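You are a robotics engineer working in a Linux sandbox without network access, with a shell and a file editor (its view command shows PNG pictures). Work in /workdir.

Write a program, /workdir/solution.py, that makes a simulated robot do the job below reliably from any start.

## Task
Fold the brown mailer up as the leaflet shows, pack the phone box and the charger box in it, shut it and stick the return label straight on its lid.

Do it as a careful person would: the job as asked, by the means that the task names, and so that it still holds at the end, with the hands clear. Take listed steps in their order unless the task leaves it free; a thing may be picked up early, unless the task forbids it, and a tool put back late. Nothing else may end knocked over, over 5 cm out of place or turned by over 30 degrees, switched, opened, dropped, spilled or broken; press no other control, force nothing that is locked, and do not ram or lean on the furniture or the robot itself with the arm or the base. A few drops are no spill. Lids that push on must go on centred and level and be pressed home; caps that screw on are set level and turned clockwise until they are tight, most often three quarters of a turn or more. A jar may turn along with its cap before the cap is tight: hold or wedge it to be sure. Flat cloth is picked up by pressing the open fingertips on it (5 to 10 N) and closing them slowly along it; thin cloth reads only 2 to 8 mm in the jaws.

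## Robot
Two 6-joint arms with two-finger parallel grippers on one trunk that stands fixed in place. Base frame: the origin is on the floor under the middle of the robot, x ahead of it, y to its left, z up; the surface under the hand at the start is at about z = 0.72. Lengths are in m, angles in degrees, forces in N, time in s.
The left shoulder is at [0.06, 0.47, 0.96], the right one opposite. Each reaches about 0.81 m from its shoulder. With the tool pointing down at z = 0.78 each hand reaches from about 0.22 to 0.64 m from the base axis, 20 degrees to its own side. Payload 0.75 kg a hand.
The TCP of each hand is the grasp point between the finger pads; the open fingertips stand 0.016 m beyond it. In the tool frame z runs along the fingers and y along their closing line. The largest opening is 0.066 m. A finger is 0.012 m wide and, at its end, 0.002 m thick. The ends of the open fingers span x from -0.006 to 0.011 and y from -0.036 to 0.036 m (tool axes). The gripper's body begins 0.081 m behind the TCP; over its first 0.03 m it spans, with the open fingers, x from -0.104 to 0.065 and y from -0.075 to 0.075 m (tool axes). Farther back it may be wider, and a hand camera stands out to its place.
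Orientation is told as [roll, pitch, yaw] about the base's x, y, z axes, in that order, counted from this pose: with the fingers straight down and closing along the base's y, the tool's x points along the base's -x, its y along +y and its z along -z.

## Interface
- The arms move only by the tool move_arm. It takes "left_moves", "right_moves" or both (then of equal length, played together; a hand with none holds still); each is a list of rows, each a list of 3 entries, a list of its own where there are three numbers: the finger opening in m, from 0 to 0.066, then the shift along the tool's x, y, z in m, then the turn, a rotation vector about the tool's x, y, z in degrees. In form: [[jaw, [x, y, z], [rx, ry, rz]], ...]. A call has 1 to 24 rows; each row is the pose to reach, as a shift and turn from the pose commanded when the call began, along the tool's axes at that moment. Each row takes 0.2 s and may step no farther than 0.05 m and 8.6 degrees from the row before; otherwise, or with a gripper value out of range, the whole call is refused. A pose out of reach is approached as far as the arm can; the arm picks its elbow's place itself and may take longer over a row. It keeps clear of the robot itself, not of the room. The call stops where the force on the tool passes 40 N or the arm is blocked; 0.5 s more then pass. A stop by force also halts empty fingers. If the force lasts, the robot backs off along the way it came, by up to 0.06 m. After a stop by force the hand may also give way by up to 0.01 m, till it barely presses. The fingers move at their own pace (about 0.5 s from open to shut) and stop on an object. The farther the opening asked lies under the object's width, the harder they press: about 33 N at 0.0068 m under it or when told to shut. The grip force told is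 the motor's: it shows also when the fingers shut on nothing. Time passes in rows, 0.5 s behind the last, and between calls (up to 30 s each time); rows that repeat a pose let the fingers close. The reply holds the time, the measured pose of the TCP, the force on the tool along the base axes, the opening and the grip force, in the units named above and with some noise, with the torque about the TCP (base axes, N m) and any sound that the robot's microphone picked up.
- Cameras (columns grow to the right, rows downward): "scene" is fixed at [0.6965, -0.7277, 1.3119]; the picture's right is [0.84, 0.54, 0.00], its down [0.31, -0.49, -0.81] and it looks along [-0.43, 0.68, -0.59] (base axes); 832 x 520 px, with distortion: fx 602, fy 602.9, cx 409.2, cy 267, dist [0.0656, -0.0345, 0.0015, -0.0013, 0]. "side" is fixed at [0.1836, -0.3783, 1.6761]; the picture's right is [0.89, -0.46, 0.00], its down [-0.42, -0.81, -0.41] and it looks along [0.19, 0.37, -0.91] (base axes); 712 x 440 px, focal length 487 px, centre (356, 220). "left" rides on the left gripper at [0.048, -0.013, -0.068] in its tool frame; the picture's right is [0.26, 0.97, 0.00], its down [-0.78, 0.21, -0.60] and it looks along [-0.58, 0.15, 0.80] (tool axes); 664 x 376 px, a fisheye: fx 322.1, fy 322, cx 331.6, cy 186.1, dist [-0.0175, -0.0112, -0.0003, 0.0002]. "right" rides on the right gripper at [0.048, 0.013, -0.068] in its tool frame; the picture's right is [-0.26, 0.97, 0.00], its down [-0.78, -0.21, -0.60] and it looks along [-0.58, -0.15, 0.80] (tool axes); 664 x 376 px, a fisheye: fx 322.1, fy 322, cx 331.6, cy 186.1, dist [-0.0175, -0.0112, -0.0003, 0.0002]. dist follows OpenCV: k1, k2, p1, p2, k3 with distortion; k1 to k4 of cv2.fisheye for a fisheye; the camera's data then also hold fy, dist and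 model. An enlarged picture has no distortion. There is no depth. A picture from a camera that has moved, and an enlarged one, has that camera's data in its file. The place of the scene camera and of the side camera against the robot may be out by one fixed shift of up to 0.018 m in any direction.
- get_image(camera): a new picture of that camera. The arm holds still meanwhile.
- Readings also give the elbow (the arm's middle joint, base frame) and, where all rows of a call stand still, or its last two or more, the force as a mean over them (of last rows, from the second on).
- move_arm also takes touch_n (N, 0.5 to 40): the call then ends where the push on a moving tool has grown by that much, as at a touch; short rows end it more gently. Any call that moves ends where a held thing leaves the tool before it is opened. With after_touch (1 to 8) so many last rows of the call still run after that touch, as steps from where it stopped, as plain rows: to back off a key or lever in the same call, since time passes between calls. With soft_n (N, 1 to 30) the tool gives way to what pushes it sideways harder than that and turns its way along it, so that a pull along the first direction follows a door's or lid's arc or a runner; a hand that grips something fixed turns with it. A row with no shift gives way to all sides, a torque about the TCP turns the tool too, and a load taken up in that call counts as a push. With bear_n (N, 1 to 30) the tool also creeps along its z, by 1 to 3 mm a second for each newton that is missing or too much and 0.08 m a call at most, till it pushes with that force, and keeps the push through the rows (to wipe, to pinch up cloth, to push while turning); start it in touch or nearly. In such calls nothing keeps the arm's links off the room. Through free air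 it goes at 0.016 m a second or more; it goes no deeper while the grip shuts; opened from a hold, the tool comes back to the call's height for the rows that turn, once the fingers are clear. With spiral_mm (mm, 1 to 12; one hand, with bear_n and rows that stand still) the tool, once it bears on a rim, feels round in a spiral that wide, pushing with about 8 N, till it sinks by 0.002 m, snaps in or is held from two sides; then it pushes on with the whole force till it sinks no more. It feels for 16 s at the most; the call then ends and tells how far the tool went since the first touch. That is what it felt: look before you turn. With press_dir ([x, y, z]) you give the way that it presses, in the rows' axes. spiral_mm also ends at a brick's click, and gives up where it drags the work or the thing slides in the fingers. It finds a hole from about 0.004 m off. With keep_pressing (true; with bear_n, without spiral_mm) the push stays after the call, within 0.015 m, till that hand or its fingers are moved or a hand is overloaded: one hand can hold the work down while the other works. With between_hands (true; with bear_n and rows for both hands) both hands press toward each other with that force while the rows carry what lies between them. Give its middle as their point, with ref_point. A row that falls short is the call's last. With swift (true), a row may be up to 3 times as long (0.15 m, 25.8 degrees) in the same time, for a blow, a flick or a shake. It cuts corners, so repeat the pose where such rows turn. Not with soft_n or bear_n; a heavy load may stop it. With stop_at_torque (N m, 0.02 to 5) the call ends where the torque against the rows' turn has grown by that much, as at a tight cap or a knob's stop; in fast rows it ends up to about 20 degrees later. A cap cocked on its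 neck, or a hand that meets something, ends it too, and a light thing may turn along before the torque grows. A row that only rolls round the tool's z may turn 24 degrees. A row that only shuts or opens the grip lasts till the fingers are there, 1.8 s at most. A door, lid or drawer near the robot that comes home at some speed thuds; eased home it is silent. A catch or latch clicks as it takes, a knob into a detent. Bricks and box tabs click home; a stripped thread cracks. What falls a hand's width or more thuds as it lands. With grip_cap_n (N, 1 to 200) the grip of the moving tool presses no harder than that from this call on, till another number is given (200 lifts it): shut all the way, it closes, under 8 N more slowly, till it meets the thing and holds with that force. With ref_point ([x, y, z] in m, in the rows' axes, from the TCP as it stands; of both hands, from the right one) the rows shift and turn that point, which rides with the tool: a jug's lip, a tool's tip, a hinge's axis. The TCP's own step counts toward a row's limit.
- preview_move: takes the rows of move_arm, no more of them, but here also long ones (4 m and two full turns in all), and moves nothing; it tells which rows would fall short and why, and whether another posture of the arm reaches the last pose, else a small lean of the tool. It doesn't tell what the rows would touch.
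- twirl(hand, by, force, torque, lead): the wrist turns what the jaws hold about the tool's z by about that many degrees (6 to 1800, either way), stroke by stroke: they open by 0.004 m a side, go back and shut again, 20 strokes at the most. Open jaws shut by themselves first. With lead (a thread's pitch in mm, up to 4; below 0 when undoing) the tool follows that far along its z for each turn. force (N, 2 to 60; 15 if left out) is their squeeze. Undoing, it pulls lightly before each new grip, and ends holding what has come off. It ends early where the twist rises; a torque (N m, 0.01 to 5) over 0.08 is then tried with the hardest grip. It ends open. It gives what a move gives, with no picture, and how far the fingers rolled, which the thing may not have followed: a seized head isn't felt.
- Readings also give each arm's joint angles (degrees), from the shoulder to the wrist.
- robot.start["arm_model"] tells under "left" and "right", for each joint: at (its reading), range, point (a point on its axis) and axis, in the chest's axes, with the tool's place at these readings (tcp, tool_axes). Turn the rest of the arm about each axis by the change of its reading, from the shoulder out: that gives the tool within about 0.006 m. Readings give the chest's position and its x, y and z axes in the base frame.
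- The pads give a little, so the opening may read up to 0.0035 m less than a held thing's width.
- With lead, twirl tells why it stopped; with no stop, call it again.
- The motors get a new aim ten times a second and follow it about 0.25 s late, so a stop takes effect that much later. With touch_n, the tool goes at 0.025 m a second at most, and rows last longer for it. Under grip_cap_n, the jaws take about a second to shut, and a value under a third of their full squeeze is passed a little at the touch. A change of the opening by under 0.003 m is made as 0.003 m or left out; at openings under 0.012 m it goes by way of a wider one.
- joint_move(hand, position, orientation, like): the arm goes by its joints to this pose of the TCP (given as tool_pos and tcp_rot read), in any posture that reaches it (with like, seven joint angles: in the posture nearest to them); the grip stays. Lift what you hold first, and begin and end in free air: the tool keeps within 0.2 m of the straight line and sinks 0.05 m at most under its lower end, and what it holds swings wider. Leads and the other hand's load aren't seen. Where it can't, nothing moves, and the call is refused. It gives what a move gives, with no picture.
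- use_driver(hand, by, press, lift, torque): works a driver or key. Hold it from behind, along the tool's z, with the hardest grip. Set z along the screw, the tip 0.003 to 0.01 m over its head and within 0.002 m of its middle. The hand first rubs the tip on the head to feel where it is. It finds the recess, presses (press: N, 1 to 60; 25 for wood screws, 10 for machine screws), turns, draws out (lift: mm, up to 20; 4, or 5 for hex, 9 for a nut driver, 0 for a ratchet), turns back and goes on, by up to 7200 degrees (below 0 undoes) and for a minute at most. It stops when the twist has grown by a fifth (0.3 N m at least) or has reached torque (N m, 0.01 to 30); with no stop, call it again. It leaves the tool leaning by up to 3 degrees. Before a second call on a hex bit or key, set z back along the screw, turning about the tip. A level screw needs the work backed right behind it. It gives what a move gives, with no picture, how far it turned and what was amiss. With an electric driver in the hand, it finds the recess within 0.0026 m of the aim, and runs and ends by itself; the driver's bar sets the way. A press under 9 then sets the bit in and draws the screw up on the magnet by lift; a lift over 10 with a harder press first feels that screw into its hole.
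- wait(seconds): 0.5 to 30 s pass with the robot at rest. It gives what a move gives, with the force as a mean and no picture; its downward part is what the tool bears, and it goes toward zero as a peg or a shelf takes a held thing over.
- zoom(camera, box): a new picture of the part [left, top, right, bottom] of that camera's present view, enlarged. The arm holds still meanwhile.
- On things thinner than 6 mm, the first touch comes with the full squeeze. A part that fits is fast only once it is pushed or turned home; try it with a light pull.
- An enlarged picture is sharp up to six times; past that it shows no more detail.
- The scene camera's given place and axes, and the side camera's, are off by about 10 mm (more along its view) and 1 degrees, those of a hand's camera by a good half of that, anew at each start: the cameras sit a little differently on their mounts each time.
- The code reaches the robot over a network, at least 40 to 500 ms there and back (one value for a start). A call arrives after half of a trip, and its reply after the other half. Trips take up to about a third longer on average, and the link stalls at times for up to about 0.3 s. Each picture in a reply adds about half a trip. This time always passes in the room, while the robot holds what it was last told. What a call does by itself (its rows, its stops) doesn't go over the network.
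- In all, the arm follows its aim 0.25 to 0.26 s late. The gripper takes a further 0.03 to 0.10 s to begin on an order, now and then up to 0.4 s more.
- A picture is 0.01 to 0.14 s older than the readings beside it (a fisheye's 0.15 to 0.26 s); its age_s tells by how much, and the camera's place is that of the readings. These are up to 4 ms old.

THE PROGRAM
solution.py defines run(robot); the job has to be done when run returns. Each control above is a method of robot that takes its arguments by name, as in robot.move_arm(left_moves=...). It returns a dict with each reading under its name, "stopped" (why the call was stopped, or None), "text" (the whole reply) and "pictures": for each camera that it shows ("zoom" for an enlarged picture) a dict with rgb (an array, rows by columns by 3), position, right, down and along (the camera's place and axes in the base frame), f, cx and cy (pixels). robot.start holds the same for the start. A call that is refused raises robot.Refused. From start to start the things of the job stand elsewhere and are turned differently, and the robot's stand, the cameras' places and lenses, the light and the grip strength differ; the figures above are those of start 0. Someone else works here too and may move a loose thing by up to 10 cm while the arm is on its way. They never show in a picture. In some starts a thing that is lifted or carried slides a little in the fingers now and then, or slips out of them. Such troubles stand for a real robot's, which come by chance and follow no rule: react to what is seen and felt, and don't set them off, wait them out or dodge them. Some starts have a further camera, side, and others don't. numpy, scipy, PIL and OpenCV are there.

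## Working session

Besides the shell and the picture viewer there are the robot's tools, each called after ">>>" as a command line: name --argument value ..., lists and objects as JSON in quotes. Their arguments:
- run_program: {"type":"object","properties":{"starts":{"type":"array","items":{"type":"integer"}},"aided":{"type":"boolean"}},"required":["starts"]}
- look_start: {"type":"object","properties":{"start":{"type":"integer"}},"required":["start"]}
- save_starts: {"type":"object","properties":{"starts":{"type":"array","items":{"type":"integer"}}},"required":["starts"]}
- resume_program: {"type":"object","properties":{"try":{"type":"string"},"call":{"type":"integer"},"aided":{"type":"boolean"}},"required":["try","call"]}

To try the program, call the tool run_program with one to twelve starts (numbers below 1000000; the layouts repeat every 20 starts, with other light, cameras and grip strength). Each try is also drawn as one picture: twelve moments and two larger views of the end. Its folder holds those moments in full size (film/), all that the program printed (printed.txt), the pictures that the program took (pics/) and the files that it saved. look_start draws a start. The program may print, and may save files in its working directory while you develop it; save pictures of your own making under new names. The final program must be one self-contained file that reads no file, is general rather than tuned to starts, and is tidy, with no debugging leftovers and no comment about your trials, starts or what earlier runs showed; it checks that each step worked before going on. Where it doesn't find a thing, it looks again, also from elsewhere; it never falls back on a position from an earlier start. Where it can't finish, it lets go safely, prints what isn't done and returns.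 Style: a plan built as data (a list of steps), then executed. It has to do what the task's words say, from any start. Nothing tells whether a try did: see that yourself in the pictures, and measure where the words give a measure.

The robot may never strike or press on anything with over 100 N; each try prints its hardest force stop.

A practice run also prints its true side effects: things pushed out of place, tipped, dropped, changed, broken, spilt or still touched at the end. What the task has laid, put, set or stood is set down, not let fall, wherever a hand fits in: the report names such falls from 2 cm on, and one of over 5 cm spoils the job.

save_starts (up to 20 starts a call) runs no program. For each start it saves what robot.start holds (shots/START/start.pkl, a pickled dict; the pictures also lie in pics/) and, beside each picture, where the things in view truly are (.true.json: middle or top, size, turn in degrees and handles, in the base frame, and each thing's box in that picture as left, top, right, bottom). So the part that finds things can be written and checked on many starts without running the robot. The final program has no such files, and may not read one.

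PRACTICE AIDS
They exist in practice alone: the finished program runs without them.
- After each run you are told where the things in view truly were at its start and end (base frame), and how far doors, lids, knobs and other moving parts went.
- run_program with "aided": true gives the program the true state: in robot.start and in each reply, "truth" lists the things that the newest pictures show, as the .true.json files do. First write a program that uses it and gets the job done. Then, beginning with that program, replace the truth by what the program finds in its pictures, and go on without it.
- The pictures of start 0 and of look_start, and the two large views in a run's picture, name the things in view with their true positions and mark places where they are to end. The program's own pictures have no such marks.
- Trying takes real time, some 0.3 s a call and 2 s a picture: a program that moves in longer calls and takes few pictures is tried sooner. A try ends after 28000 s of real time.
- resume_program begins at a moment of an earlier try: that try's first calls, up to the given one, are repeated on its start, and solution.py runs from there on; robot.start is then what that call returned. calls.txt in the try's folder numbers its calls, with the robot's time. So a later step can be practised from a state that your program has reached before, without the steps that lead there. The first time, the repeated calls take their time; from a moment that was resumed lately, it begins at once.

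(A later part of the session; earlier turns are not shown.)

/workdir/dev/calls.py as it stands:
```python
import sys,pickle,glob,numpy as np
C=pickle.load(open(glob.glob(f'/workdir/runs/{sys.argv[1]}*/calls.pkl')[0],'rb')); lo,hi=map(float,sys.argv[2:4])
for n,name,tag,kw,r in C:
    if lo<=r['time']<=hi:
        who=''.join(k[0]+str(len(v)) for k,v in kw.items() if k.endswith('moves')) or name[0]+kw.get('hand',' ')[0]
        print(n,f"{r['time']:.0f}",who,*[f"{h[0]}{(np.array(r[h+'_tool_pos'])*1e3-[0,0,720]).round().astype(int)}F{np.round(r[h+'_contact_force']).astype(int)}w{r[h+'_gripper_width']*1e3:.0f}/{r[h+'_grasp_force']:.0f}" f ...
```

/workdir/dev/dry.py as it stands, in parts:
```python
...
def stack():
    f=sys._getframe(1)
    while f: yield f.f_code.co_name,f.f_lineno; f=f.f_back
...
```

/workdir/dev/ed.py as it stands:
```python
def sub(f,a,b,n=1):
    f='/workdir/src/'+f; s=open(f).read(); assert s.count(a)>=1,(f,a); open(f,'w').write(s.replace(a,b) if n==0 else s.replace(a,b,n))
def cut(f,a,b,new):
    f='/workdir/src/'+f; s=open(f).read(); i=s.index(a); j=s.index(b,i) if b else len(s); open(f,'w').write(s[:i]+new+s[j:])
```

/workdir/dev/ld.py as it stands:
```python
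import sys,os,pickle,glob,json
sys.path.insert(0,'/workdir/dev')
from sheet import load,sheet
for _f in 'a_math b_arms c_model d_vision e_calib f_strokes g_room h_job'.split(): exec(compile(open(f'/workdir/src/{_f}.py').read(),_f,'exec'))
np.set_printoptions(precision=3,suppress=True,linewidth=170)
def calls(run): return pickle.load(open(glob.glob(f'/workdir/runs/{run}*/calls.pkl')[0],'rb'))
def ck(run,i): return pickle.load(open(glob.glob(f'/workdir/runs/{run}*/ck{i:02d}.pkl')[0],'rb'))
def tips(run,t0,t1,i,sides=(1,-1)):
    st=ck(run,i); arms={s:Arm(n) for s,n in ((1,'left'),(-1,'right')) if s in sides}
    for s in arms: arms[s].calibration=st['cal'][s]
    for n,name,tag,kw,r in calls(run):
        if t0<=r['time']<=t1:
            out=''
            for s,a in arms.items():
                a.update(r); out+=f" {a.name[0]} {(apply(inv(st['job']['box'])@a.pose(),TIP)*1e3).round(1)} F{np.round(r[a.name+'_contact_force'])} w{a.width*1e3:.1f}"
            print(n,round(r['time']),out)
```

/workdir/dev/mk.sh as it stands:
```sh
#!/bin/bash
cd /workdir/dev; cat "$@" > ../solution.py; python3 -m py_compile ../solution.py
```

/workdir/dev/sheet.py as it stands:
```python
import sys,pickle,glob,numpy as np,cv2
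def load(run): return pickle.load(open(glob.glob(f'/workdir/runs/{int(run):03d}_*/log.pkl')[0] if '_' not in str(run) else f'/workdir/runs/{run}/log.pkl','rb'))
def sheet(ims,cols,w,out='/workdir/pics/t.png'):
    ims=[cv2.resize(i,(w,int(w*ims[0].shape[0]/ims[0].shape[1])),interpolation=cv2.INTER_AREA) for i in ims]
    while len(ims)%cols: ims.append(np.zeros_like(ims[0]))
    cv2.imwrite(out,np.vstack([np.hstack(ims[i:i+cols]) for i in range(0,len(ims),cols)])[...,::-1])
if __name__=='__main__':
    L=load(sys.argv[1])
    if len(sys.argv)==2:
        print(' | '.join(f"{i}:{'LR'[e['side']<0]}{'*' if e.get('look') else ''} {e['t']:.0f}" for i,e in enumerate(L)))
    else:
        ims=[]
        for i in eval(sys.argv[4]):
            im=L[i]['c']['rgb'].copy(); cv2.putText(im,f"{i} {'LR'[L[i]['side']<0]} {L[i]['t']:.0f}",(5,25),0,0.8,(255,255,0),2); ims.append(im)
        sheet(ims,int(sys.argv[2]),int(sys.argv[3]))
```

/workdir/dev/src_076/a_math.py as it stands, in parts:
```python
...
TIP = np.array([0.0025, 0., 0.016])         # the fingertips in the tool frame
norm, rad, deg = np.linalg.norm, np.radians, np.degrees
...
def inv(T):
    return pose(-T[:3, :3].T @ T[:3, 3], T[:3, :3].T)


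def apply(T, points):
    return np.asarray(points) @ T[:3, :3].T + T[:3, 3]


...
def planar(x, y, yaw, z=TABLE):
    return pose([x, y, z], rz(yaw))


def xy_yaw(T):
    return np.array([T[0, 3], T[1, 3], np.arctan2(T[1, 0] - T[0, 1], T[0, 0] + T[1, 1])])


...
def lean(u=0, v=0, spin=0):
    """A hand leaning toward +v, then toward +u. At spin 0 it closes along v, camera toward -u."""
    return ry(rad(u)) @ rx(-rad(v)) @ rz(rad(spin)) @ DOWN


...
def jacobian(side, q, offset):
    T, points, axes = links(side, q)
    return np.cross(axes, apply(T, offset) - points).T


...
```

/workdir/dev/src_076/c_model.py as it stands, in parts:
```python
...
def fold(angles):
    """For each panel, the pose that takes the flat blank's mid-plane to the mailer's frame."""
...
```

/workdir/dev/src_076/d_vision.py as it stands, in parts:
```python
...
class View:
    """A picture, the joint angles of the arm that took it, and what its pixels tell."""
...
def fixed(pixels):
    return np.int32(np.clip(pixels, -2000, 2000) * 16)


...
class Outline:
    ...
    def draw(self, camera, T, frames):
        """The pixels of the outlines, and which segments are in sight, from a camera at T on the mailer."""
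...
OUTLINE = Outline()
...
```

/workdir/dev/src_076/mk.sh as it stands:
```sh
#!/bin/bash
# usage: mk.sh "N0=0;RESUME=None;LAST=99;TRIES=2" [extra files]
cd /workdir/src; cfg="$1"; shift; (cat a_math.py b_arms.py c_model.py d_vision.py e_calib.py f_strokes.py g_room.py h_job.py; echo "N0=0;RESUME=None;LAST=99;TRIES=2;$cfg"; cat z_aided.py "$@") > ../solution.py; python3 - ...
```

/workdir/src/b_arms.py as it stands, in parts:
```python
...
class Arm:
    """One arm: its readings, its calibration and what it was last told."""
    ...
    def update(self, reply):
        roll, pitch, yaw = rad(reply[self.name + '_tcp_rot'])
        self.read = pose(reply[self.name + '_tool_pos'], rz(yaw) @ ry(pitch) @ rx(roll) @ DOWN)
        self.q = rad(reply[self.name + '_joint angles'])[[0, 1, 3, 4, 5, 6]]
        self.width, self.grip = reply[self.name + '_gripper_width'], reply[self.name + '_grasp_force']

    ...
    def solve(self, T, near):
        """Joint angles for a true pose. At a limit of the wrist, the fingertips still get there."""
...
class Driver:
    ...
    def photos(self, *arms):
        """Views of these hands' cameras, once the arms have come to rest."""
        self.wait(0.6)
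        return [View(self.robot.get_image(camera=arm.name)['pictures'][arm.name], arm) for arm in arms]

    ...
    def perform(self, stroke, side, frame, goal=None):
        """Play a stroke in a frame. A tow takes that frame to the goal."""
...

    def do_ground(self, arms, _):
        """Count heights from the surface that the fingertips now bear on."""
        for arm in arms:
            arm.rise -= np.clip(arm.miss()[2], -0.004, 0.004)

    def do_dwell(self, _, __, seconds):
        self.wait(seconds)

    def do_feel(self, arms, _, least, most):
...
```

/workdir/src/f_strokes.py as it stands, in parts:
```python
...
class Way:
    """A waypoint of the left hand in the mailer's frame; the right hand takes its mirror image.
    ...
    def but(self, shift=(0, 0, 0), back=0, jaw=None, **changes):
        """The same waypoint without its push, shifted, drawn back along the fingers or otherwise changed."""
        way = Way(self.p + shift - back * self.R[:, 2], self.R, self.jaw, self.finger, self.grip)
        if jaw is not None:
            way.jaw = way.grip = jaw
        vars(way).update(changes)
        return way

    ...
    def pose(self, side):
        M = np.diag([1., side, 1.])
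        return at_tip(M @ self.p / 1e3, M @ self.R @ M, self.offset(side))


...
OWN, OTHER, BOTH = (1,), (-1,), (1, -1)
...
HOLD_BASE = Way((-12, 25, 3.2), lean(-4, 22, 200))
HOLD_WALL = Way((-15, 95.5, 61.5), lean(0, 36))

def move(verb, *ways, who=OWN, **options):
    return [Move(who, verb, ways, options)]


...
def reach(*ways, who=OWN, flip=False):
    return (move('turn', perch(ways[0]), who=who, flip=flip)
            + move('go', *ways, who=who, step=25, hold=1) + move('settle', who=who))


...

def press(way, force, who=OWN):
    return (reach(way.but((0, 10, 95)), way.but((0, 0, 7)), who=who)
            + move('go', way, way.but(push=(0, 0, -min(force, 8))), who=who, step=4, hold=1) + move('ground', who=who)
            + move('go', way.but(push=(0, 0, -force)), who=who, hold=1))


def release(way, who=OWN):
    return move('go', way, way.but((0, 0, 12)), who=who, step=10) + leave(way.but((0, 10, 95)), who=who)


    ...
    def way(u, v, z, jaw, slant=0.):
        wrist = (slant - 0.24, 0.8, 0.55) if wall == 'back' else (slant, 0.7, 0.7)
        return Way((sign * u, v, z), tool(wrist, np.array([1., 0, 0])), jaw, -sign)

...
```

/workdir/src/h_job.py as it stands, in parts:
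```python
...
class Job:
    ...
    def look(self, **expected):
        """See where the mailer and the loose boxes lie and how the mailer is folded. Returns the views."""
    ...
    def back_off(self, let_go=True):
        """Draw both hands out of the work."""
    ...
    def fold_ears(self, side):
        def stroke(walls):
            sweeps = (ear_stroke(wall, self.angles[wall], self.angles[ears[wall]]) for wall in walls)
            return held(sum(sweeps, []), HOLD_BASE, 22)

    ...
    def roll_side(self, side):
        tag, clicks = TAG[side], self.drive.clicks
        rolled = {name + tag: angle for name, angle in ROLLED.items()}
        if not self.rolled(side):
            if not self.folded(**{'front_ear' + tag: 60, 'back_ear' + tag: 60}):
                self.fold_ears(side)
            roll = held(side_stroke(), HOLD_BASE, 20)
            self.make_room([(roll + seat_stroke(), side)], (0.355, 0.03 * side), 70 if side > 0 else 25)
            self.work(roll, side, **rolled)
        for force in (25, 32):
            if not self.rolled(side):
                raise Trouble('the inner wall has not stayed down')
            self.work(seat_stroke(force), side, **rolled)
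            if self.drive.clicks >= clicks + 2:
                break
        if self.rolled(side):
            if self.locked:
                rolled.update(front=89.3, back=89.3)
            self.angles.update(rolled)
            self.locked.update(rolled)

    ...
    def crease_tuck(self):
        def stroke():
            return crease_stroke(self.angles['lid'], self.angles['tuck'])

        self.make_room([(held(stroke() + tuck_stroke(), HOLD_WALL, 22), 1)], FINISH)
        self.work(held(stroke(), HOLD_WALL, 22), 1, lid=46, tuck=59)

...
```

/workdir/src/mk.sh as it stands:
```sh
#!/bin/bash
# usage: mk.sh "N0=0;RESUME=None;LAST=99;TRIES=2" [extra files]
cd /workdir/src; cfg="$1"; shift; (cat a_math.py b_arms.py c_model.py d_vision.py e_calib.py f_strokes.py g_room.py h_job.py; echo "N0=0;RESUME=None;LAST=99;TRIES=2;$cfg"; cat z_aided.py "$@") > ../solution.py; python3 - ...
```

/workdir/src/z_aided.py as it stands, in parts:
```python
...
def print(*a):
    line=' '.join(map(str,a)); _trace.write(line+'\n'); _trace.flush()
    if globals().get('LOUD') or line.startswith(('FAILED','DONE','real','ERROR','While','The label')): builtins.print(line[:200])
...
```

```bash
cd /workdir; head -20 runs/078_start3/trace.txt | cut -c1-150; python3 dev/calls.py 078_start3 1128 1146;  python3 -c "
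exec(open('/workdir/dev/ld.py').read())
tips('078_start3',1292,1362,13)"; python3 dev/sheet.py 078_start3 3 500 "[17,18,27,29,30,31]"
```

```text
10 pack the phone box @505
  967s #0 front_earR=90 topR=90 | moved [0 1] 0 
  plan 0 opt0 [0.39 0.  ] 0 tow=0 gap 55 margin 14 lee 9
    search (misfit 0.024)
    seen charger [0.302 0.312] 92.0
  1001s #2 wingL=4 | moved [1 3] 0 m2.4
  plan 0 opt0 [0.391 0.003] 0 tow=None gap 57 margin 15 lee 9
    grasp 4 [ 0.    0.07 -1.  ] 58
While trying to pack the phone box: the left hand does not hold what it should
    at [('pack', 1843), ('perform', 437), ('do_feel', 483)] call 541 t 1020 #5
    seen phone [0.681 0.247] 76.0
  1032s #7  | moved [0 0] 0 
    search (misfit 0.025)
  1037s #9  | moved [-1  0] 0 m2.5
    seen phone [0.615 0.271] 76.0
  plan 0 opt0 [0.39  0.003] 0 tow=None gap 57 margin 14 lee 9
    grasp 4 [ 0.    0.07 -1.  ] 58
    search (misfit 0.026)
  1115s #13 wingL=0 | moved [-3  2] 1 m2.6
    in box: phone 0.77 [10. -1.] 90.1
607 1130 jl l[302 358 127]F[ 4 -3 -2]w64/0 r[ 398 -242  186]F[-2 -2  0]w66/0 
608 1130 l1 l[304 359 131]F[ 2 -1 -1]w64/0 r[ 398 -241  186]F[-2 -1  0]w66/0 
609 1132 w  l[304 359 131]F[ 3 -2 -2]w64/0 r[ 399 -241  186]F[-2 -2  0]w66/0 
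611 1134 l7 l[305 298  45]F[-2  2  2]w64/0 r[ 399 -241  186]F[-2 -2  0]w66/0 
612 1136 l2 l[306 297  48]F[-1  1 -3]w64/0 r[ 399 -241  186]F[-3 -2 -1]w66/0 
613 1137 l5 l[305 297  18]F[-3  1  2]w64/0 r[ 399 -241  186]F[-2 -1  0]w66/0 
614 1139 l5 l[306 296  17]F[-2  0  2]w39/27 r[ 399 -241  186]F[-1  0 -1]w66/0 
615 1142 l10 l[304 314  76]F[ 2 -1  0]w0/21 r[ 398 -241  186]F[-2  0  0]w66/0 row 5 (left hand): the held thing 
616 1144 l6 l[305 343 135]F[ 2 -2 -2]w0/21 r[ 398 -241  186]F[ 0 -1  0]w66/0 
617 1145 w  l[305 343 135]F[ 1 -2 -2]w0/21 r[ 398 -241  186]F[-1  0  0]w66/0 
698 1292  l [  0.4 257.1 162.1] F[ 1. -1. -2.] w65.8 r [  -2.3 -250.8  167.6] F[-4. -3.  0.] w65.8
701 1297  l [  2.4 251.3 169.4] F[ 2. -1. -2.] w43.7 r [  -1.9 -250.3  168.1] F[-3. -3. -0.] w65.8
702 1301  l [-17.8 193.2 144.3] F[ 2. -1.  1.] w43.7 r [  -1.7 -250.   168.2] F[-2. -2.  0.] w65.8
703 1302  l [-18.3 193.8 144.3] F[ 1. -0.  1.] w43.7 r [  -2.8 -248.4  167.5] F[-3. -2.  1.] w0.0
704 1304  l [-18.4 193.9 144.1] F[ 1. -1.  0.] w43.7 r [ -11.  -193.8  145. ] F[1. 0. 1.] w0.0
705 1307  l [-18.5 194.1 144. ] F[-1.  0.  1.] w43.7 r [-18.2 -98.3  64.6] F[-3. -2.  1.] w0.0
706 1308  l [-18.5 194.1 143.9] F[0. 0. 2.] w43.7 r [-14.9 -94.6  68.7] F[-1. -2. -2.] w0.0
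707 1310  l [-18.6 194.1 143.8] F[0. 0. 2.] w43.7 r [-14.  -96.3  59.6] F[-1. -2. 10.] w0.0
708 1312  l [-18.6 194.2 143.8] F[ 0. -1.  0.] w43.7 r [ -22.7 -109.3   35.9] F[-1.  1. 14.] w0.0
709 1314  l [-73.5  71.7 106.1] F[-1.  2.  4.] w43.7 r [ -22.7 -109.3   35.7] F[-1.  1. 12.] w0.0
710 1315  l [-75.1  72.3 105.7] F[ 2. -0. -5.] w43.7 r [ -22.8 -109.3   35.7] F[ 0.  2. 12.] w0.0
711 1316  l [-74.5  72.2 107.3] F[-1.  0. -2.] w43.7 r [ -22.8 -109.3   35.7] F[-1.  0. 12.] w0.0
712 1319  l [-73.7  71.9 108.1] F[-2.  2. -0.] w1.8 r [ -22.8 -109.4   35.7] F[ 0.  1. 11.] w0.0
713 1324  l [-25.1  72.9 123. ] F[-3.  2.  1.] w2.3 r [ -22.9 -109.5   35.6] F[ 1.  2. 12.] w0.0
714 1332  l [-24.6  73.1 122.2] F[-2.  1. -0.] w2.1 r [ -23.  -109.5   35.6] F[ 0.  1. 12.] w0.0
715 1335  l [-46.   73.8 129.6] F[ 2. -0. -4.] w1.8 r [ -23.  -109.5   35.6] F[ 0.  1. 11.] w0.0
716 1336  l [-49.3  71.9 130.3] F[ 2. -1. -4.] w13.8 r [ -23.  -109.5   35.6] F[ 0.  1. 11.] w0.0
717 1338  l [-49.5  97.2 130.2] F[ 3. -2. -4.] w13.8 r [ -23.  -109.5   35.6] F[ 0.  1. 12.] w0.0
718 1340  l [-14.  194.9 144.9] F[-3.  0.  2.] w13.8 r [ -23.1 -109.5   35.5] F[-1.  1. 12.] w0.0
719 1342  l [-14.2 194.9 144.7] F[-3.  0.  2.] w13.8 r [-13.2 -95.5  72.5] F[-1. -1. -3.] w0.0
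720 1344  l [-14.  194.7 144.8] F[-2.  0.  2.] w13.8 r [ -12.2 -195.6  144.8] F[ 4.  2. -2.] w0.0
721 1346  l [-14.3 194.7 143.9] F[-1.  1.  2.] w65.8 r [ -12.6 -195.9  144.9] F[ 4.  2. -3.] w0.0
722 1350  l [ -2.2 256.8 154.9] F[ 0.  0. -3.] w65.8 r [ -13.3 -195.8  144.9] F[ 3.  2. -2.] w0.0
723 1351  l [ -2.1 256.5 155.3] F[ 1.  0. -3.] w65.8 r [ -14.4 -196.6  143.9] F[ 3.  2. -2.] w65.8
724 1353  l [ -2.  256.4 155.7] F[ 1.  0. -3.] w65.8 r [   0.3 -252.6  167.8] F[-5. -3. -0.] w65.8
725 1354  l [ -1.9 256.2 156. ] F[ 2. -0. -1.] w65.8 r [   1.1 -253.   168.1] F[-3. -2.  0.] w65.8
728 1357  l [ 40.9 254.9 169.2] F[-4.  3. -0.] w65.8 r [   1.4 -252.8  168.3] F[-4. -2. -0.] w65.8
729 1358  l [ 41.6 254.4 169.2] F[-4.  1.  0.] w65.8 r [  51.3 -246.   167.2] F[-6. -3. -1.] w65.8
730 1360  l [ 41.8 254.3 169.2] F[-4.  2.  0.] w65.8 r [  51.9 -245.4  167.5] F[-5. -3. -1.] w65.8
```

View /workdir/pics/t.png

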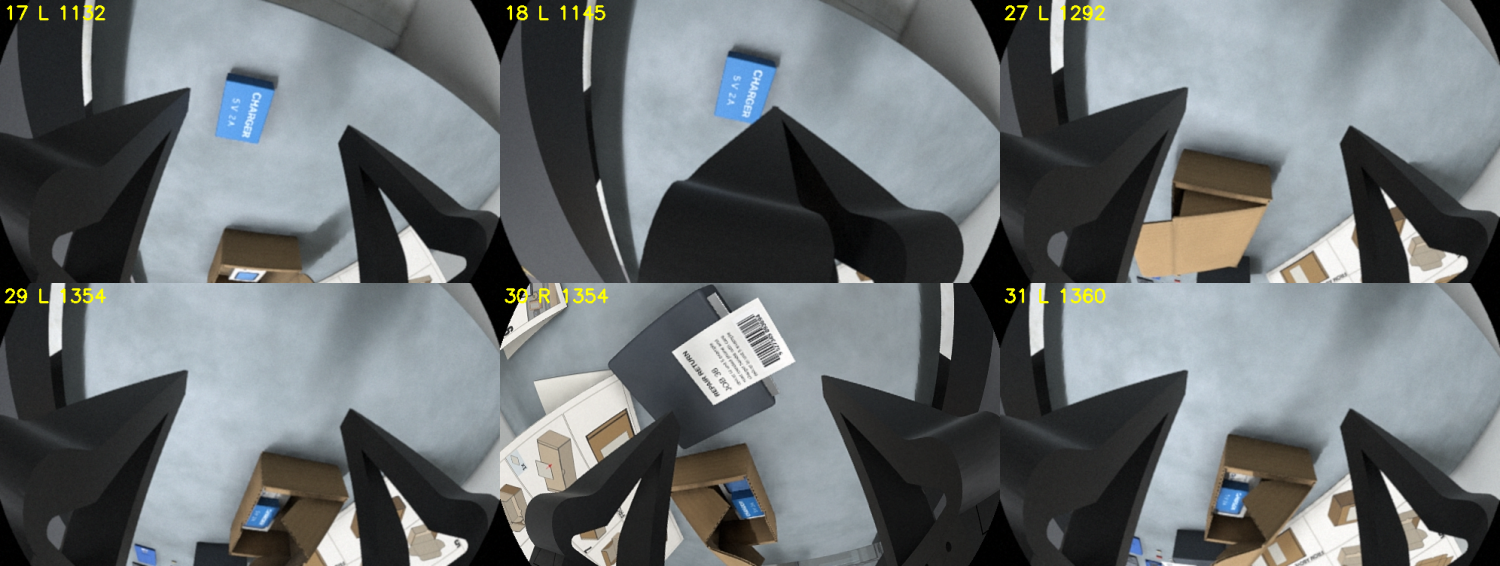

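```bash
cd /workdir; cat > /tmp/a.py <<'E'
exec(open('/workdir/dev/ld.py').read())
for run,steps in (('076_start5',(12,13,14)),('078_start3',(12,))):
  for i in steps:
    st,en=ck(run,i),ck(run,i+1); a=Arm('right'); a.calibration=st['cal'][-1]; out=''; last=np.zeros(3)
    for n,name,tag,kw,r in calls(run):
        if st['n']<n<=en['n']:
            a.update(r); p=apply(inv(st['job']['box'])@a.pose(),TIP)*1e3
            if p[2]<72 and norm(p-last)>0.8: out+=f" {p.round(1)}F{r['right_contact_force'][2]:.0f}"; last=p
    print(run,i,out)
E
python3 /tmp/a.py
```

```text
076_start5 12  [-16.1 -97.7  67. ]F2 [-13.4 -94.4  68.7]F1 [-16.7 -95.7  67.6]F-3 [-14.3 -95.1  69.7]F-1 [-14.5 -97.5  58.7]F18
076_start5 13  [-16.  -97.1  66.6]F2 [-14.  -94.3  69.1]F-2 [-14.3 -95.5  68.8]F-4 [-16.3 -98.8  60.1]F29 [-17.3 -96.6  71.7]F-3
076_start5 14  [-16.6 -97.3  66.3]F2 [-13.3 -95.3  69.6]F-3 [-16.5 -95.9  67.5]F1 [-14.4 -95.   69.1]F-3 [-14.  -94.6  60.2]F26
078_start3 12  [-16.4 -98.3  66.1]F1 [-15.2 -95.5  68.4]F-0 [-15.  -95.3  61.1]F12
```

```bash
cd /workdir; cat > /tmp/e.py <<'E'
exec(open('/workdir/dev/ed.py').read())
H='h_job.py'; F='f_strokes.py'; B='b_arms.py'
cut(B,"    def do_ground(","    def do_dwell",'''    def do_ground(self, arms, _):
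        """Count heights from the surface that the fingertips now bear on, and undo their drift along it."""
        for arm in arms:
            miss = np.clip(arm.miss(), -0.004, 0.004)
            arm.rise = np.clip(arm.rise - miss[2], -0.004, 0.004)
            arm.trim[:3] += np.linalg.solve(jacobian(arm.side, arm.q, arm.contact)[:, :3], miss * (0.7, 0.7, 0))

''')
cut(F,"def press(way, force","def release(",'''def press(way, force, who=OWN):
    stroke = reach(way.but((0, 10, 95)), way.but((0, 0, 7)), who=who) + move('go', way, who=who, step=4)
    for share in range(7, force, 7) or [force]:
        stroke += move('go', way.but(push=(0, 0, -share)), who=who, hold=1) + move('ground', who=who)
    return stroke + move('go', way.but(push=(0, 0, -force)), who=who, hold=1) + move('arrive', who=who, within=8)


''')
sub(F,"HOLD_WALL = Way((-15, 95.5, 61.5)","HOLD_WALL = Way((-15, 93.5, 61.5)")
sub(H,"HOLD_WALL, 22)","HOLD_WALL, 20)",0)
sub(H,"HOLD_BASE, 22)","HOLD_BASE, 20)",0)
E
python3 /tmp/e.py; cd src; grep -n "press(" *.py; ./mk.sh "RESUME=('078_start3',13);LOUD=1;TRIES=3"; grep "^1[0-9] " ../runs/078_start3/trace.txt; tail -3 ../runs/078_start3/calls.txt | cut -c1-200; head -3 ../runs/078_start3/calls.txt | cut -c1-200
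```

```text
f_strokes.py:57:def press(way, force, who=OWN):
f_strokes.py:70:    return stroke[:1] + press(hold, force, OTHER) + stroke[1:] + release(hold, OTHER)
f_strokes.py:89:        enter += press(mouth, 3, who) + move('go', mouth.but((0, 0, 1.2), push=deep.push), deep, who=who, step=4, hold=1)
f_strokes.py:131:    return (press(ways[0].but(jaw=66), 9) + move('pinch', *ways)
f_strokes.py:237:    return press(way, force) + move('dwell', seconds=1) + release(way)
f_strokes.py:320:            + move('go', off.but((0, 110, 60), back=25), who=OTHER) + press(HOLD_WALL, 15, OTHER)
f_strokes.py:401:            + move('go', *ways[2:], step=4, hold=1) + press(pin, 9, OTHER) + move('go', free, hold=4)
10 pack the phone box @505
11 pack the charger box @601
12 fold the wings in @656
13 crease the tuck flap @700
905 1704.2 s wait
906 1704.4 s get_image
907 1704.8 s get_image
1 1.2 s wait
2 1.4 s get_image
3 3.0 s wait
```

>>> resume_program --try "078_start3" --call 700 --aided true

```text
start 3: the program ran to its end; ended at 1535 s after 138 calls; force stops 1, the hardest at 48 N; side effects: pa charger was dropped, not set down; picture: runs/079_start3/film.png
truly, at the start (base frame, m): brown mailer middle [0.291, 0.025, 0.721], turned -67.0 degrees; phone box middle [0.612, 0.268, 0.729], turned 71.0 degrees; brown mailer inside top [0.295, 0.027, 0.723], turned -67.0 degrees; charger box middle [0.291, 0.282, 0.729], turned -110.0 degrees; return label middle [0.421, -0.241, 0.795], turned -73.0 degrees; brown mailer right outer wall middle [0.341, -0.092, 0.721], turned to -0.0 degrees (shut 90.0, open 0.0); brown mailer right wall top middle [0.354, -0.123, 0.721], turned to 0.0 degrees (shut 90.0, open 0.0); brown mailer right inner wall middle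 [0.367, -0.152, 0.721], turned to 0.0 degrees (shut 90.0, open 0.0); brown mailer right front ear middle [0.26, -0.118, 0.721], turned to -0.0 degrees (shut 90.0, open 0.0); brown mailer left lid wing middle [0.406, 0.192, 0.721], turned to 0.0 degrees (shut 90.0, open 0.0); brown mailer right back ear middle [0.416, -0.052, 0.721], turned to 0.0 degrees (shut 90.0, open 0.0); label feeder middle [0.462, -0.228, 0.757], turned -73.0 degrees; brown mailer left back ear middle [0.322, 0.169, 0.721], turned to 0.0 degrees (shut 90.0, open 0.0); brown mailer tuck flap middle [0.522, 0.124, 0.721], turned to -0.0 degrees (shut 90.0, open 0.0); brown mailer front wall middle [0.212, -0.008, 0.721], turned to 0.0 degrees (shut 90.0, open 0.0); brown mailer lid middle [0.448, 0.092, 0.721], turned to -0.0 degrees (shut 90.0, open 0.0)
truly, at the end (base frame, m): brown mailer middle [0.442, 0.001, 0.722], turned -65.0 degrees; phone box middle [0.452, 0.002, 0.732], turned 114.0 degrees; brown mailer inside top [0.445, 0.003, 0.723], turned -65.0 degrees; charger box middle [0.3, 0.384, 0.729], turned -87.0 degrees; return label middle [0.422, -0.241, 0.795], turned -73.0 degrees; label feeder middle [0.463, -0.228, 0.757], turned -73.0 degrees; brown mailer left lid wing middle [0.414, 0.099, 0.822], turned to 52.7 degrees (shut 90.0, open 0.0); brown mailer left wall top middle [0.401, 0.087, 0.78], turned to 95.1 degrees (shut 90.0, open 0.0); brown mailer right lid wing middle [0.498, -0.081, 0.822], turned to 59.7 degrees (shut 90.0, open 0.0); brown mailer left back ear middle [0.43, 0.101, 0.75], turned to 89.5 degrees (shut 90.0, open 0.0); brown mailer right wall top middle [0.482, -0.085, 0.78], turned to 95.1 degrees (shut 90.0, open 0.0); brown mailer left outer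 wall middle [0.399, 0.09, 0.751], turned to 89.5 degrees (shut 90.0, open 0.0); grey keypad middle [0.505, -0.38, 0.723], turned -90.0 degrees; brown mailer left inner wall middle [0.403, 0.084, 0.751], turned to 84.2 degrees (shut 90.0, open 0.0); brown mailer right front ear middle [0.454, -0.098, 0.75], turned to 89.5 degrees (shut 90.0, open 0.0); white display middle [0.425, -0.38, 0.722], turned -90.0 degrees
truly, parts that move: brown mailer right outer wall turns from 90 (shut) to 0 (open) degrees: -0 at the start, -0 to 90.4 on the way, 89.6 at the end; brown mailer right wall top turns from 90 (shut) to 0 (open) degrees: 0 at the start, 0 to 95.1 on the way, 95.1 at the end; brown mailer right inner wall turns from 90 (shut) to 0 (open) degrees: 0 at the start, 0 to 89.2 on the way, 85.3 at the end; brown mailer right front ear turns from 90 (shut) to 0 (open) degrees: -0 at the start, -0 to 89.5 on the way, 89.5 at the end; brown mailer left lid wing turns from 90 (shut) to 0 (open) degrees: 0 at the start, 0 to 95.2 on the way, 52.7 at the end; brown mailer right back ear turns from 90 (shut) to 0 (open) degrees: 0 at the start, 0 to 89.5 on the way, 89.5 at the end; brown mailer left back ear turns from 90 (shut) to 0 (open) degrees: 0 at the start, 0 to 89.5 on the way, 89.5 at the end; brown mailer tuck flap turns from 90 (shut) to 0 (open) degrees: -0 at the start, -2 to 97.2 on the way, 49.4 at the end
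13 crease the tuck flap @701
  plan 1 opt0 [0.392 0.003] 2 tow=None gap 58 margin 58 lee 16
  1359s #0 lid=50 tuck=56 | moved [ 3 -4] -2 
14 tuck the flap in @733
    ground 1379s right -2.8
  1410s #2 lid=68 | moved [23  5] 4 
  plan 4 opt0 [0.418 0.005] 4 tow=None gap 51 margin 76 lee 16
   ! 1455 row 1 (left hand): the held thing left the tool
  1478s #4 lid=30 | moved [19  4] 2 
   ! 1496 row 9 (right hand):  at 48 N 
While trying to tuck the flap in: stopped in row 9 (right hand): the force on the tool passed its limit at 48 N (the readings are from after the stop); the commanded pose is now the measured one
    at [('tuck_in', 1875), ('work', 1668), ('perform', 437)] call 808 t 1496 #6
  1507s #8 lid=25 tuck=49 wingL=54 | moved [-16 -24] 13  wingR!55
    ground 1519s right -4.0
    ground 1520s right -4.0
While trying to tuck the flap in: something is in the right hand's way
    at [('tuck_in', 1875), ('work', 1668), ('perform', 437)] call 827 t 1522 #10
    search (misfit 0.032)
  1534s #12 tuck=44 wingR=60 | moved [17  9] 5 m3.2
FAILED tuck the flap in
settles [2.3 4.  0.7]
real 142
```

```bash
cd /workdir; python3 -c "
exec(open('/workdir/dev/ld.py').read())
tips('079_start3',1372,1403,14); print(); tips('076_start5',1256,1280,14)"; python3 dev/sheet.py 079_start3 3 500 "[0,2,3,4,6,7]"
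```

```text
740 1372  l [-17.2 194.5 146.1] F[-1.  0.  0.] w65.5 r [-14.2 -94.1  69.5] F[ 3.  3. -3.] w0.0
741 1373  l [-17.3 194.6 146. ] F[-0. -0.  2.] w65.5 r [-13.5 -93.8  70. ] F[1. 2. 1.] w0.0
742 1374  l [-17.3 194.6 145.9] F[0. 0. 1.] w65.5 r [-15.5 -93.4  69.8] F[-0. -0.  2.] w0.0
743 1376  l [-17.2 194.4 145.4] F[-1.  0.  1.] w65.5 r [-14.6 -93.8  68.4] F[1. 1. 2.] w0.0
744 1377  l [-17.2 194.4 145.3] F[0. 0. 1.] w65.5 r [-14.4 -93.8  62.6] F[2. 1. 2.] w0.0
745 1378  l [-17.2 194.5 145.3] F[-0.  0.  1.] w65.5 r [-14.8 -96.1  59.4] F[2. 3. 9.] w0.0
746 1379  l [-17.3 194.5 145.3] F[-1.  0.  1.] w65.5 r [-14.7 -96.9  58.7] F[-3. -1. 20.] w0.0
747 1381  l [-17.3 194.6 145.2] F[-1.  1.  1.] w65.5 r [-14.6 -97.1  58.5] F[-4. -5. 31.] w0.0
748 1384  l [-32.5 -41.3 136.3] F[-4.  7. -1.] w65.5 r [-14.5 -97.1  58.5] F[-4. -4. 29.] w0.0
749 1385  l [-30.6 -42.2 136.1] F[-5.  6.  1.] w65.5 r [-14.6 -97.1  58.5] F[-4. -4. 30.] w0.0
750 1389  l [ -1.5 -39.2  94. ] F[-1.  1.  3.] w47.8 r [ -22.2 -106.3   37.4] F[ 0.  1. 15.] w0.0
751 1391  l [ -9.3 -39.1  90.4] F[ 0. -2. -1.] w48.4 r [ -22.3 -106.2   37.4] F[-0.  2. 15.] w0.0
752 1392  l [-10.2 -39.4  90.6] F[ 1. -1.  0.] w48.4 r [ -22.3 -106.2   37.4] F[ 1.  1. 15.] w0.0
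753 1393  l [-12.1 -42.7  91. ] F[ 4. -5. -1.] w48.4 r [ -22.3 -106.2   37.3] F[ 1.  2. 15.] w0.0
754 1396  l [-35.9 -41.3  64.4] F[2. 1. 5.] w52.0 r [ -22.4 -106.4   37.2] F[ 1.  0. 14.] w0.0
755 1397  l [-37.3 -42.   70. ] F[ 2. -3. -2.] w65.8 r [ -22.5 -106.4   37.2] F[ 1.  2. 14.] w0.0
756 1400  l [-15.4 194.6 143.6] F[ 4. -3. -1.] w65.8 r [ -22.5 -106.4   37.3] F[ 0.  1. 13.] w0.0
757 1402  l [-16.1 194.9 144. ] F[ 3. -2. -2.] w65.8 r [-15.6 -94.   68.9] F[ 1. -0. -3.] w0.0

711 1257  l [-13.  191.8 145.9] F[ 0. -1.  3.] w65.9 r [-14.4 -95.   69.1] F[-0. -1. -3.] w0.0
712 1259  l [-13.3 192.1 145.4] F[-0. -1.  3.] w65.9 r [-14.  -94.6  60.2] F[-1.  3. 26.] w0.0
713 1262  l [-30.1 -42.2 137. ] F[-3.  4.  0.] w65.9 r [-14.  -94.6  60.3] F[ 1.  2. 25.] w0.0
714 1263  l [-30.9 -42.7 135.3] F[ 4. -5. -2.] w65.9 r [-14.  -94.6  60.3] F[-0.  3. 24.] w0.0
715 1267  l [-14.2 -41.9  91.9] F[-8.  7.  2.] w50.3 r [-13.9 -94.7  60.3] F[-0.  2. 25.] w0.0
716 1268  l [-12.9 -41.6  91.2] F[-8.  7.  2.] w50.3 r [-13.9 -94.7  60.3] F[ 0.  0. 26.] w0.0
717 1271  l [-26.1 -40.2  69.9] F[ 2. -3.  6.] w52.9 r [-13.8 -94.6  60.3] F[-0.  1. 26.] w0.0
718 1272  l [-30.  -39.7  73.4] F[ 3. -4. -3.] w65.9 r [-13.8 -94.6  60.3] F[-1.  2. 25.] w0.0
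719 1275  l [-14.6 195.8 144.4] F[ 3. -3. -1.] w65.9 r [-13.8 -94.6  60.3] F[-1.  1. 25.] w0.0
720 1277  l [-14.7 196.5 144.5] F[ 3. -3. -2.] w65.9 r [-14.4 -92.5  75.3] F[ 1.  1. -4.] w0.0
721 1279  l [-14.8 196.6 144.5] F[ 1. -2. -1.] w65.9 r [ -14.4 -194.2  145.9] F[ 3.  3. -1.] w0.0
```

View /workdir/pics/t.png

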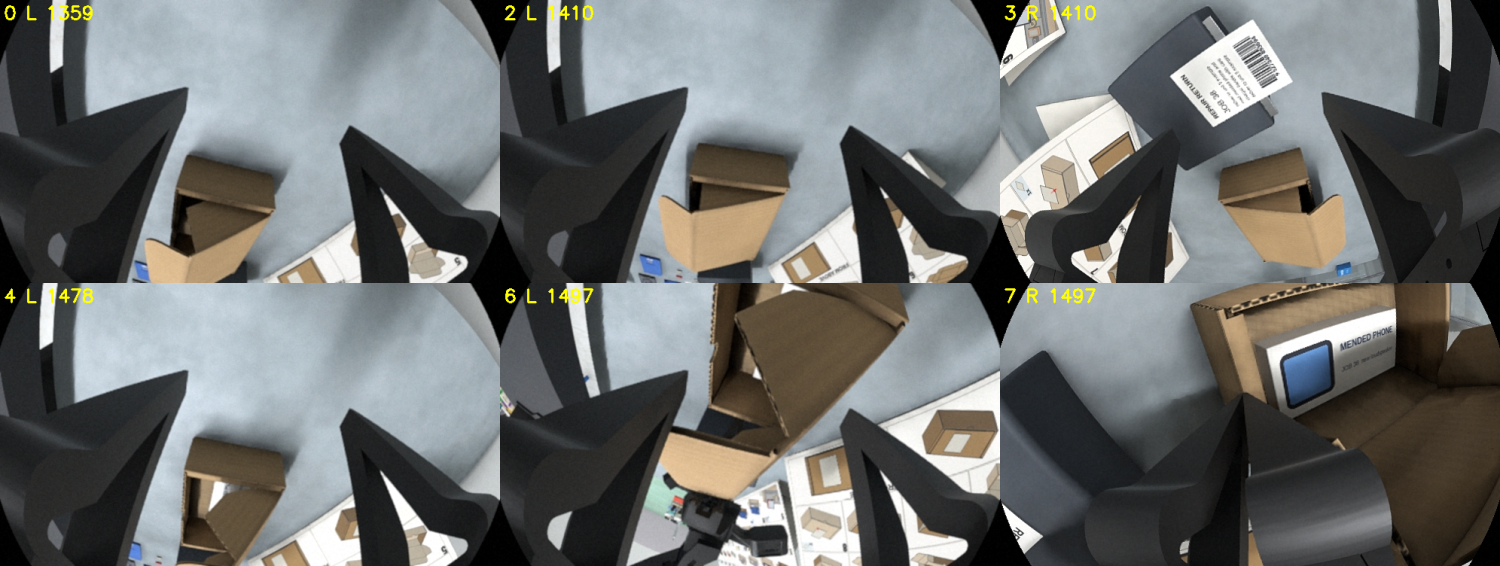

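```bash
cd /workdir; cat > dev/x_hold.py <<'E'
def truebox(job):
    s=job.robot; s.now={}; job.drive.photos(job.arms[1]); t=s.truth['brown mailer']; return planar(*t['centre'][:2],rad(t['yaw']+90)),'brown mailer' in s.now
def PREP(job):
    d,s=job.drive,job.robot; a=job.arms[-1]
    for v,R,z in [(v,lean(0,36),61.5) for v in (90,93,96,99,102)]+[(v,lean(0,33,90),63) for v in (92,96,100)]:
        job.look(); B0,_=truebox(job); way=Way((-15,v,z),R); out=f'v={v} '
        d.perform(reach(way.but((0,10,95)),way.but((0,0,7)))+move('go',way,step=4),-1,job.box)
        try:
            for f in (3,7,14,20):
                d.perform(move('go',way.but(push=(0,0,-f)),hold=1),-1,job.box)
                p=apply(inv(job.box)@a.pose(),TIP)*1e3; out+=f' {p.round(1)}F{np.round(s.last["right_contact_force"]).astype(int)}'
                if p[2]<50: break
            d.photos(a); B1,ok=truebox(job); print(out,'box',(xy_yaw(inv(B0)@B1)*[1e3,1e3,57]).round(1),ok)
            d.perform(release(way),-1,job.box)
        except Trouble as t: print(out,t); job.back_off()
    return 99
E
cd src; ./mk.sh "RESUME=('078_start3',13);LOUD=1;TRIES=3" ../dev/x_hold.py
```

```text
(no output)
```

>>> resume_program --try "078_start3" --call 700 --aided true

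```text
start 3: the program ran to its end; ended at 1540 s after 198 calls; force stops 0; side effects: pa charger was dropped, not set down; charger box was let fall 16 cm into its place; picture: runs/080_start3/film.png
truly, at the start (base frame, m): brown mailer middle [0.291, 0.025, 0.721], turned -67.0 degrees; phone box middle [0.612, 0.268, 0.729], turned 71.0 degrees; brown mailer inside top [0.295, 0.027, 0.723], turned -67.0 degrees; charger box middle [0.291, 0.282, 0.729], turned -110.0 degrees; return label middle [0.421, -0.241, 0.795], turned -73.0 degrees; brown mailer right outer wall middle [0.341, -0.092, 0.721], turned to -0.0 degrees (shut 90.0, open 0.0); brown mailer right wall top middle [0.354, -0.123, 0.721], turned to 0.0 degrees (shut 90.0, open 0.0); brown mailer right inner wall middle [0.367, -0.152, 0.721], turned to 0.0 degrees (shut 90.0, open 0.0); brown mailer right front ear middle [0.26, -0.118, 0.721], turned to -0.0 degrees (shut 90.0, open 0.0); brown mailer left lid wing middle [0.406, 0.192, 0.721], turned to 0.0 degrees (shut 90.0, open 0.0); brown mailer right back ear middle [0.416, -0.052, 0.721], turned to 0.0 degrees (shut 90.0, open 0.0); label feeder middle [0.462, -0.228, 0.757], turned -73.0 degrees; brown mailer left back ear middle [0.322, 0.169, 0.721], turned to 0.0 degrees (shut 90.0, open 0.0); brown mailer tuck flap middle [0.522, 0.124, 0.721], turned to -0.0 degrees (shut 90.0, open 0.0); brown mailer front wall middle [0.212, -0.008, 0.721], turned to 0.0 degrees (shut 90.0, open 0.0); brown mailer lid middle [0.448, 0.092, 0.721], turned to -0.0 degrees (shut 90.0, open 0.0)
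truly, at the end (base frame, m): brown mailer middle [0.395, 0.011, 0.721], turned -86.0 degrees; charger box middle [0.3, 0.384, 0.729], turned -87.0 degrees; return label middle [0.421, -0.241, 0.795], turned -73.0 degrees; label feeder middle [0.462, -0.228, 0.757], turned -73.0 degrees; brown mailer right wall top middle [0.402, -0.084, 0.78], turned to 94.6 degrees (shut 90.0, open 0.0); brown mailer right lid wing middle [0.397, -0.077, 0.784], turned to 87.9 degrees (shut 90.0, open 0.0); brown mailer right outer wall middle [0.402, -0.088, 0.751], turned to 89.6 degrees (shut 90.0, open 0.0); brown mailer right inner wall middle [0.401, -0.081, 0.751], turned to 85.6 degrees (shut 90.0, open 0.0); brown mailer left wall top middle [0.388, 0.106, 0.78], turned to 91.9 degrees (shut 90.0, open 0.0); brown mailer left lid wing middle [0.385, 0.098, 0.784], turned to 88.3 degrees (shut 90.0, open 0.0); brown mailer left outer wall middle [0.388, 0.109, 0.751], turned to 89.5 degrees (shut 90.0, open 0.0); brown mailer tuck flap middle [0.328, 0.006, 0.838], turned to -1.1 degrees (shut 90.0, open 0.0); brown mailer lid middle [0.4, 0.011, 0.804], turned to 64.1 degrees (shut 90.0, open 0.0); silver charging socket middle [0.355, -0.355, 0.722], turned -90.0 degrees; white display middle [0.425, -0.38, 0.722], turned -90.0 degrees; brown mailer front wall middle [0.338, 0.007, 0.751], turned to 89.6 degrees (shut 90.0, open 0.0)
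truly, parts that move: brown mailer right outer wall turns from 90 (shut) to 0 (open) degrees: -0 at the start, -0 to 89.6 on the way, 89.6 at the end; brown mailer right wall top turns from 90 (shut) to 0 (open) degrees: 0 at the start, 0 to 95.1 on the way, 94.6 at the end; brown mailer right inner wall turns from 90 (shut) to 0 (open) degrees: 0 at the start, 0 to 85.6 on the way, 85.6 at the end; brown mailer right front ear turns from 90 (shut) to 0 (open) degrees: -0 at the start, -0 to 89.5 on the way, 89.5 at the end; brown mailer left lid wing turns from 90 (shut) to 0 (open) degrees: 0 at the start, 0 to 88.4 on the way, 88.3 at the end; brown mailer right back ear turns from 90 (shut) to 0 (open) degrees: 0 at the start, 0 to 0 on the way, 0 at the end; brown mailer left back ear turns from 90 (shut) to 0 (open) degrees: 0 at the start, 0 to 0 on the way, 0 at the end; brown mailer tuck flap turns from 90 (shut) to 0 (open) degrees: -0 at the start, -1.1 to -0 on the way, -1.1 at the end
  1299s #0  | moved [-3  0] 1 
v=90  [-16.7 -88.2  60.3]F[-2 -1  4] [-16.8 -88.1  59.8]F[-1  1  9] [-16.8 -88.6  59.5]F[ 0  3 16] [-17.3 -91.7  58.3]F[-1  2 22] box [-1.1 -1.9  1. ] True
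  1327s #5  | moved [-1  2] 0 
v=93  [-13.  -94.1  61.1]F[-2 -1  5] [-13.  -94.8  60.6]F[-2 -2 11] [-12.7 -95.6  60.3]F[-2  1 19] [-12.8 -97.5  60. ]F[-2  1 26] box [0. 0. 0.] True
  1358s #10  | moved [1 0] 0 
v=96  [-13.1 -96.9  60.1]F[0 0 2] [ -15.2 -100.7   55.5]F[1 0 2] [ -19.8 -108.5   43.6]F[1 0 2] box [0. 0. 0.] True
  1388s #15  | moved [0 1] 0 
v=99  [ -17.1 -101.7   57.4]F[0 1 2] [ -20.  -106.3   51.5]F[1 1 2] [ -24.6 -114.    39.4]F[1 1 2] box [0. 0. 0.] True
  1417s #20  | moved [0 0] 0 
v=102  [ -13.6 -103.6   58. ]F[-1  0  2] [ -16.1 -107.5   51.3]F[0 0 3] [ -19.1 -115.7   40.8]F[2 1 2] box [0. 0. 0.] True
  1445s #25  | moved [0 0] 0 
v=92  [-13.3 -94.1  61.4]F[1 1 0] [-14.7 -97.5  58.5]F[-3 -1  5] [-14.5 -98.1  58.1]F[ 1  1 13] [-14.5 -99.6  57.7]F[-1  0 22] box [0. 0. 0.] True
  1478s #30  | moved [1 2] 0 
v=96  [-15.5 -97.9  58.9]F[-3 -2  2] [-15.4 -97.9  58.8]F[-1 -1  8] [-15.3 -99.4  57.8]F[ 1  2 12] [ -15.3 -101.1   57.5]F[ 0  0 22] box [-0.1 -1.   0. ] True
  1514s #35  | moved [0 0] 0 
v=100  [ -14.9 -101.9   60.3]F[-2 -2  2] [ -16.9 -105.7   53.7]F[-1  0  1] [ -21.4 -112.3   43.6]F[1 0 2] box [0. 0. 0.] True
DONE @ 898
settles [2.9 2.5 0.8]
real 116
```

```bash
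cd /workdir; cat > dev/ov.py <<'E'
exec(open('/workdir/dev/ld.py').read())
run=sys.argv[1]; L=load(run); ims=[]
for i in eval(sys.argv[2]):
    e=L[i]; v=View(e['c']); v.as_read=e['T']; im=e['c']['rgb'].copy()
    frames=np.array(list(fold(e['angles']).values())); px,seen=OUTLINE.draw(v.camera,inv(e['box'])@e['T'],frames)
    im[v.brown>0]=im[v.brown>0]*0.7+np.array([70,0,0])
    cv2.polylines(im,list(fixed(np.stack([px,px[OUTLINE.next]],1)[seen])),False,(0,255,0),1,cv2.LINE_AA,4); cv2.putText(im,str(i),(5,25),0,0.8,(255,255,0),2); ims.append(im)
sheet(ims,2,664)
E
python3 dev/ov.py 078_start3 "[2,3,31,32]"
```

```text
(no output)
```

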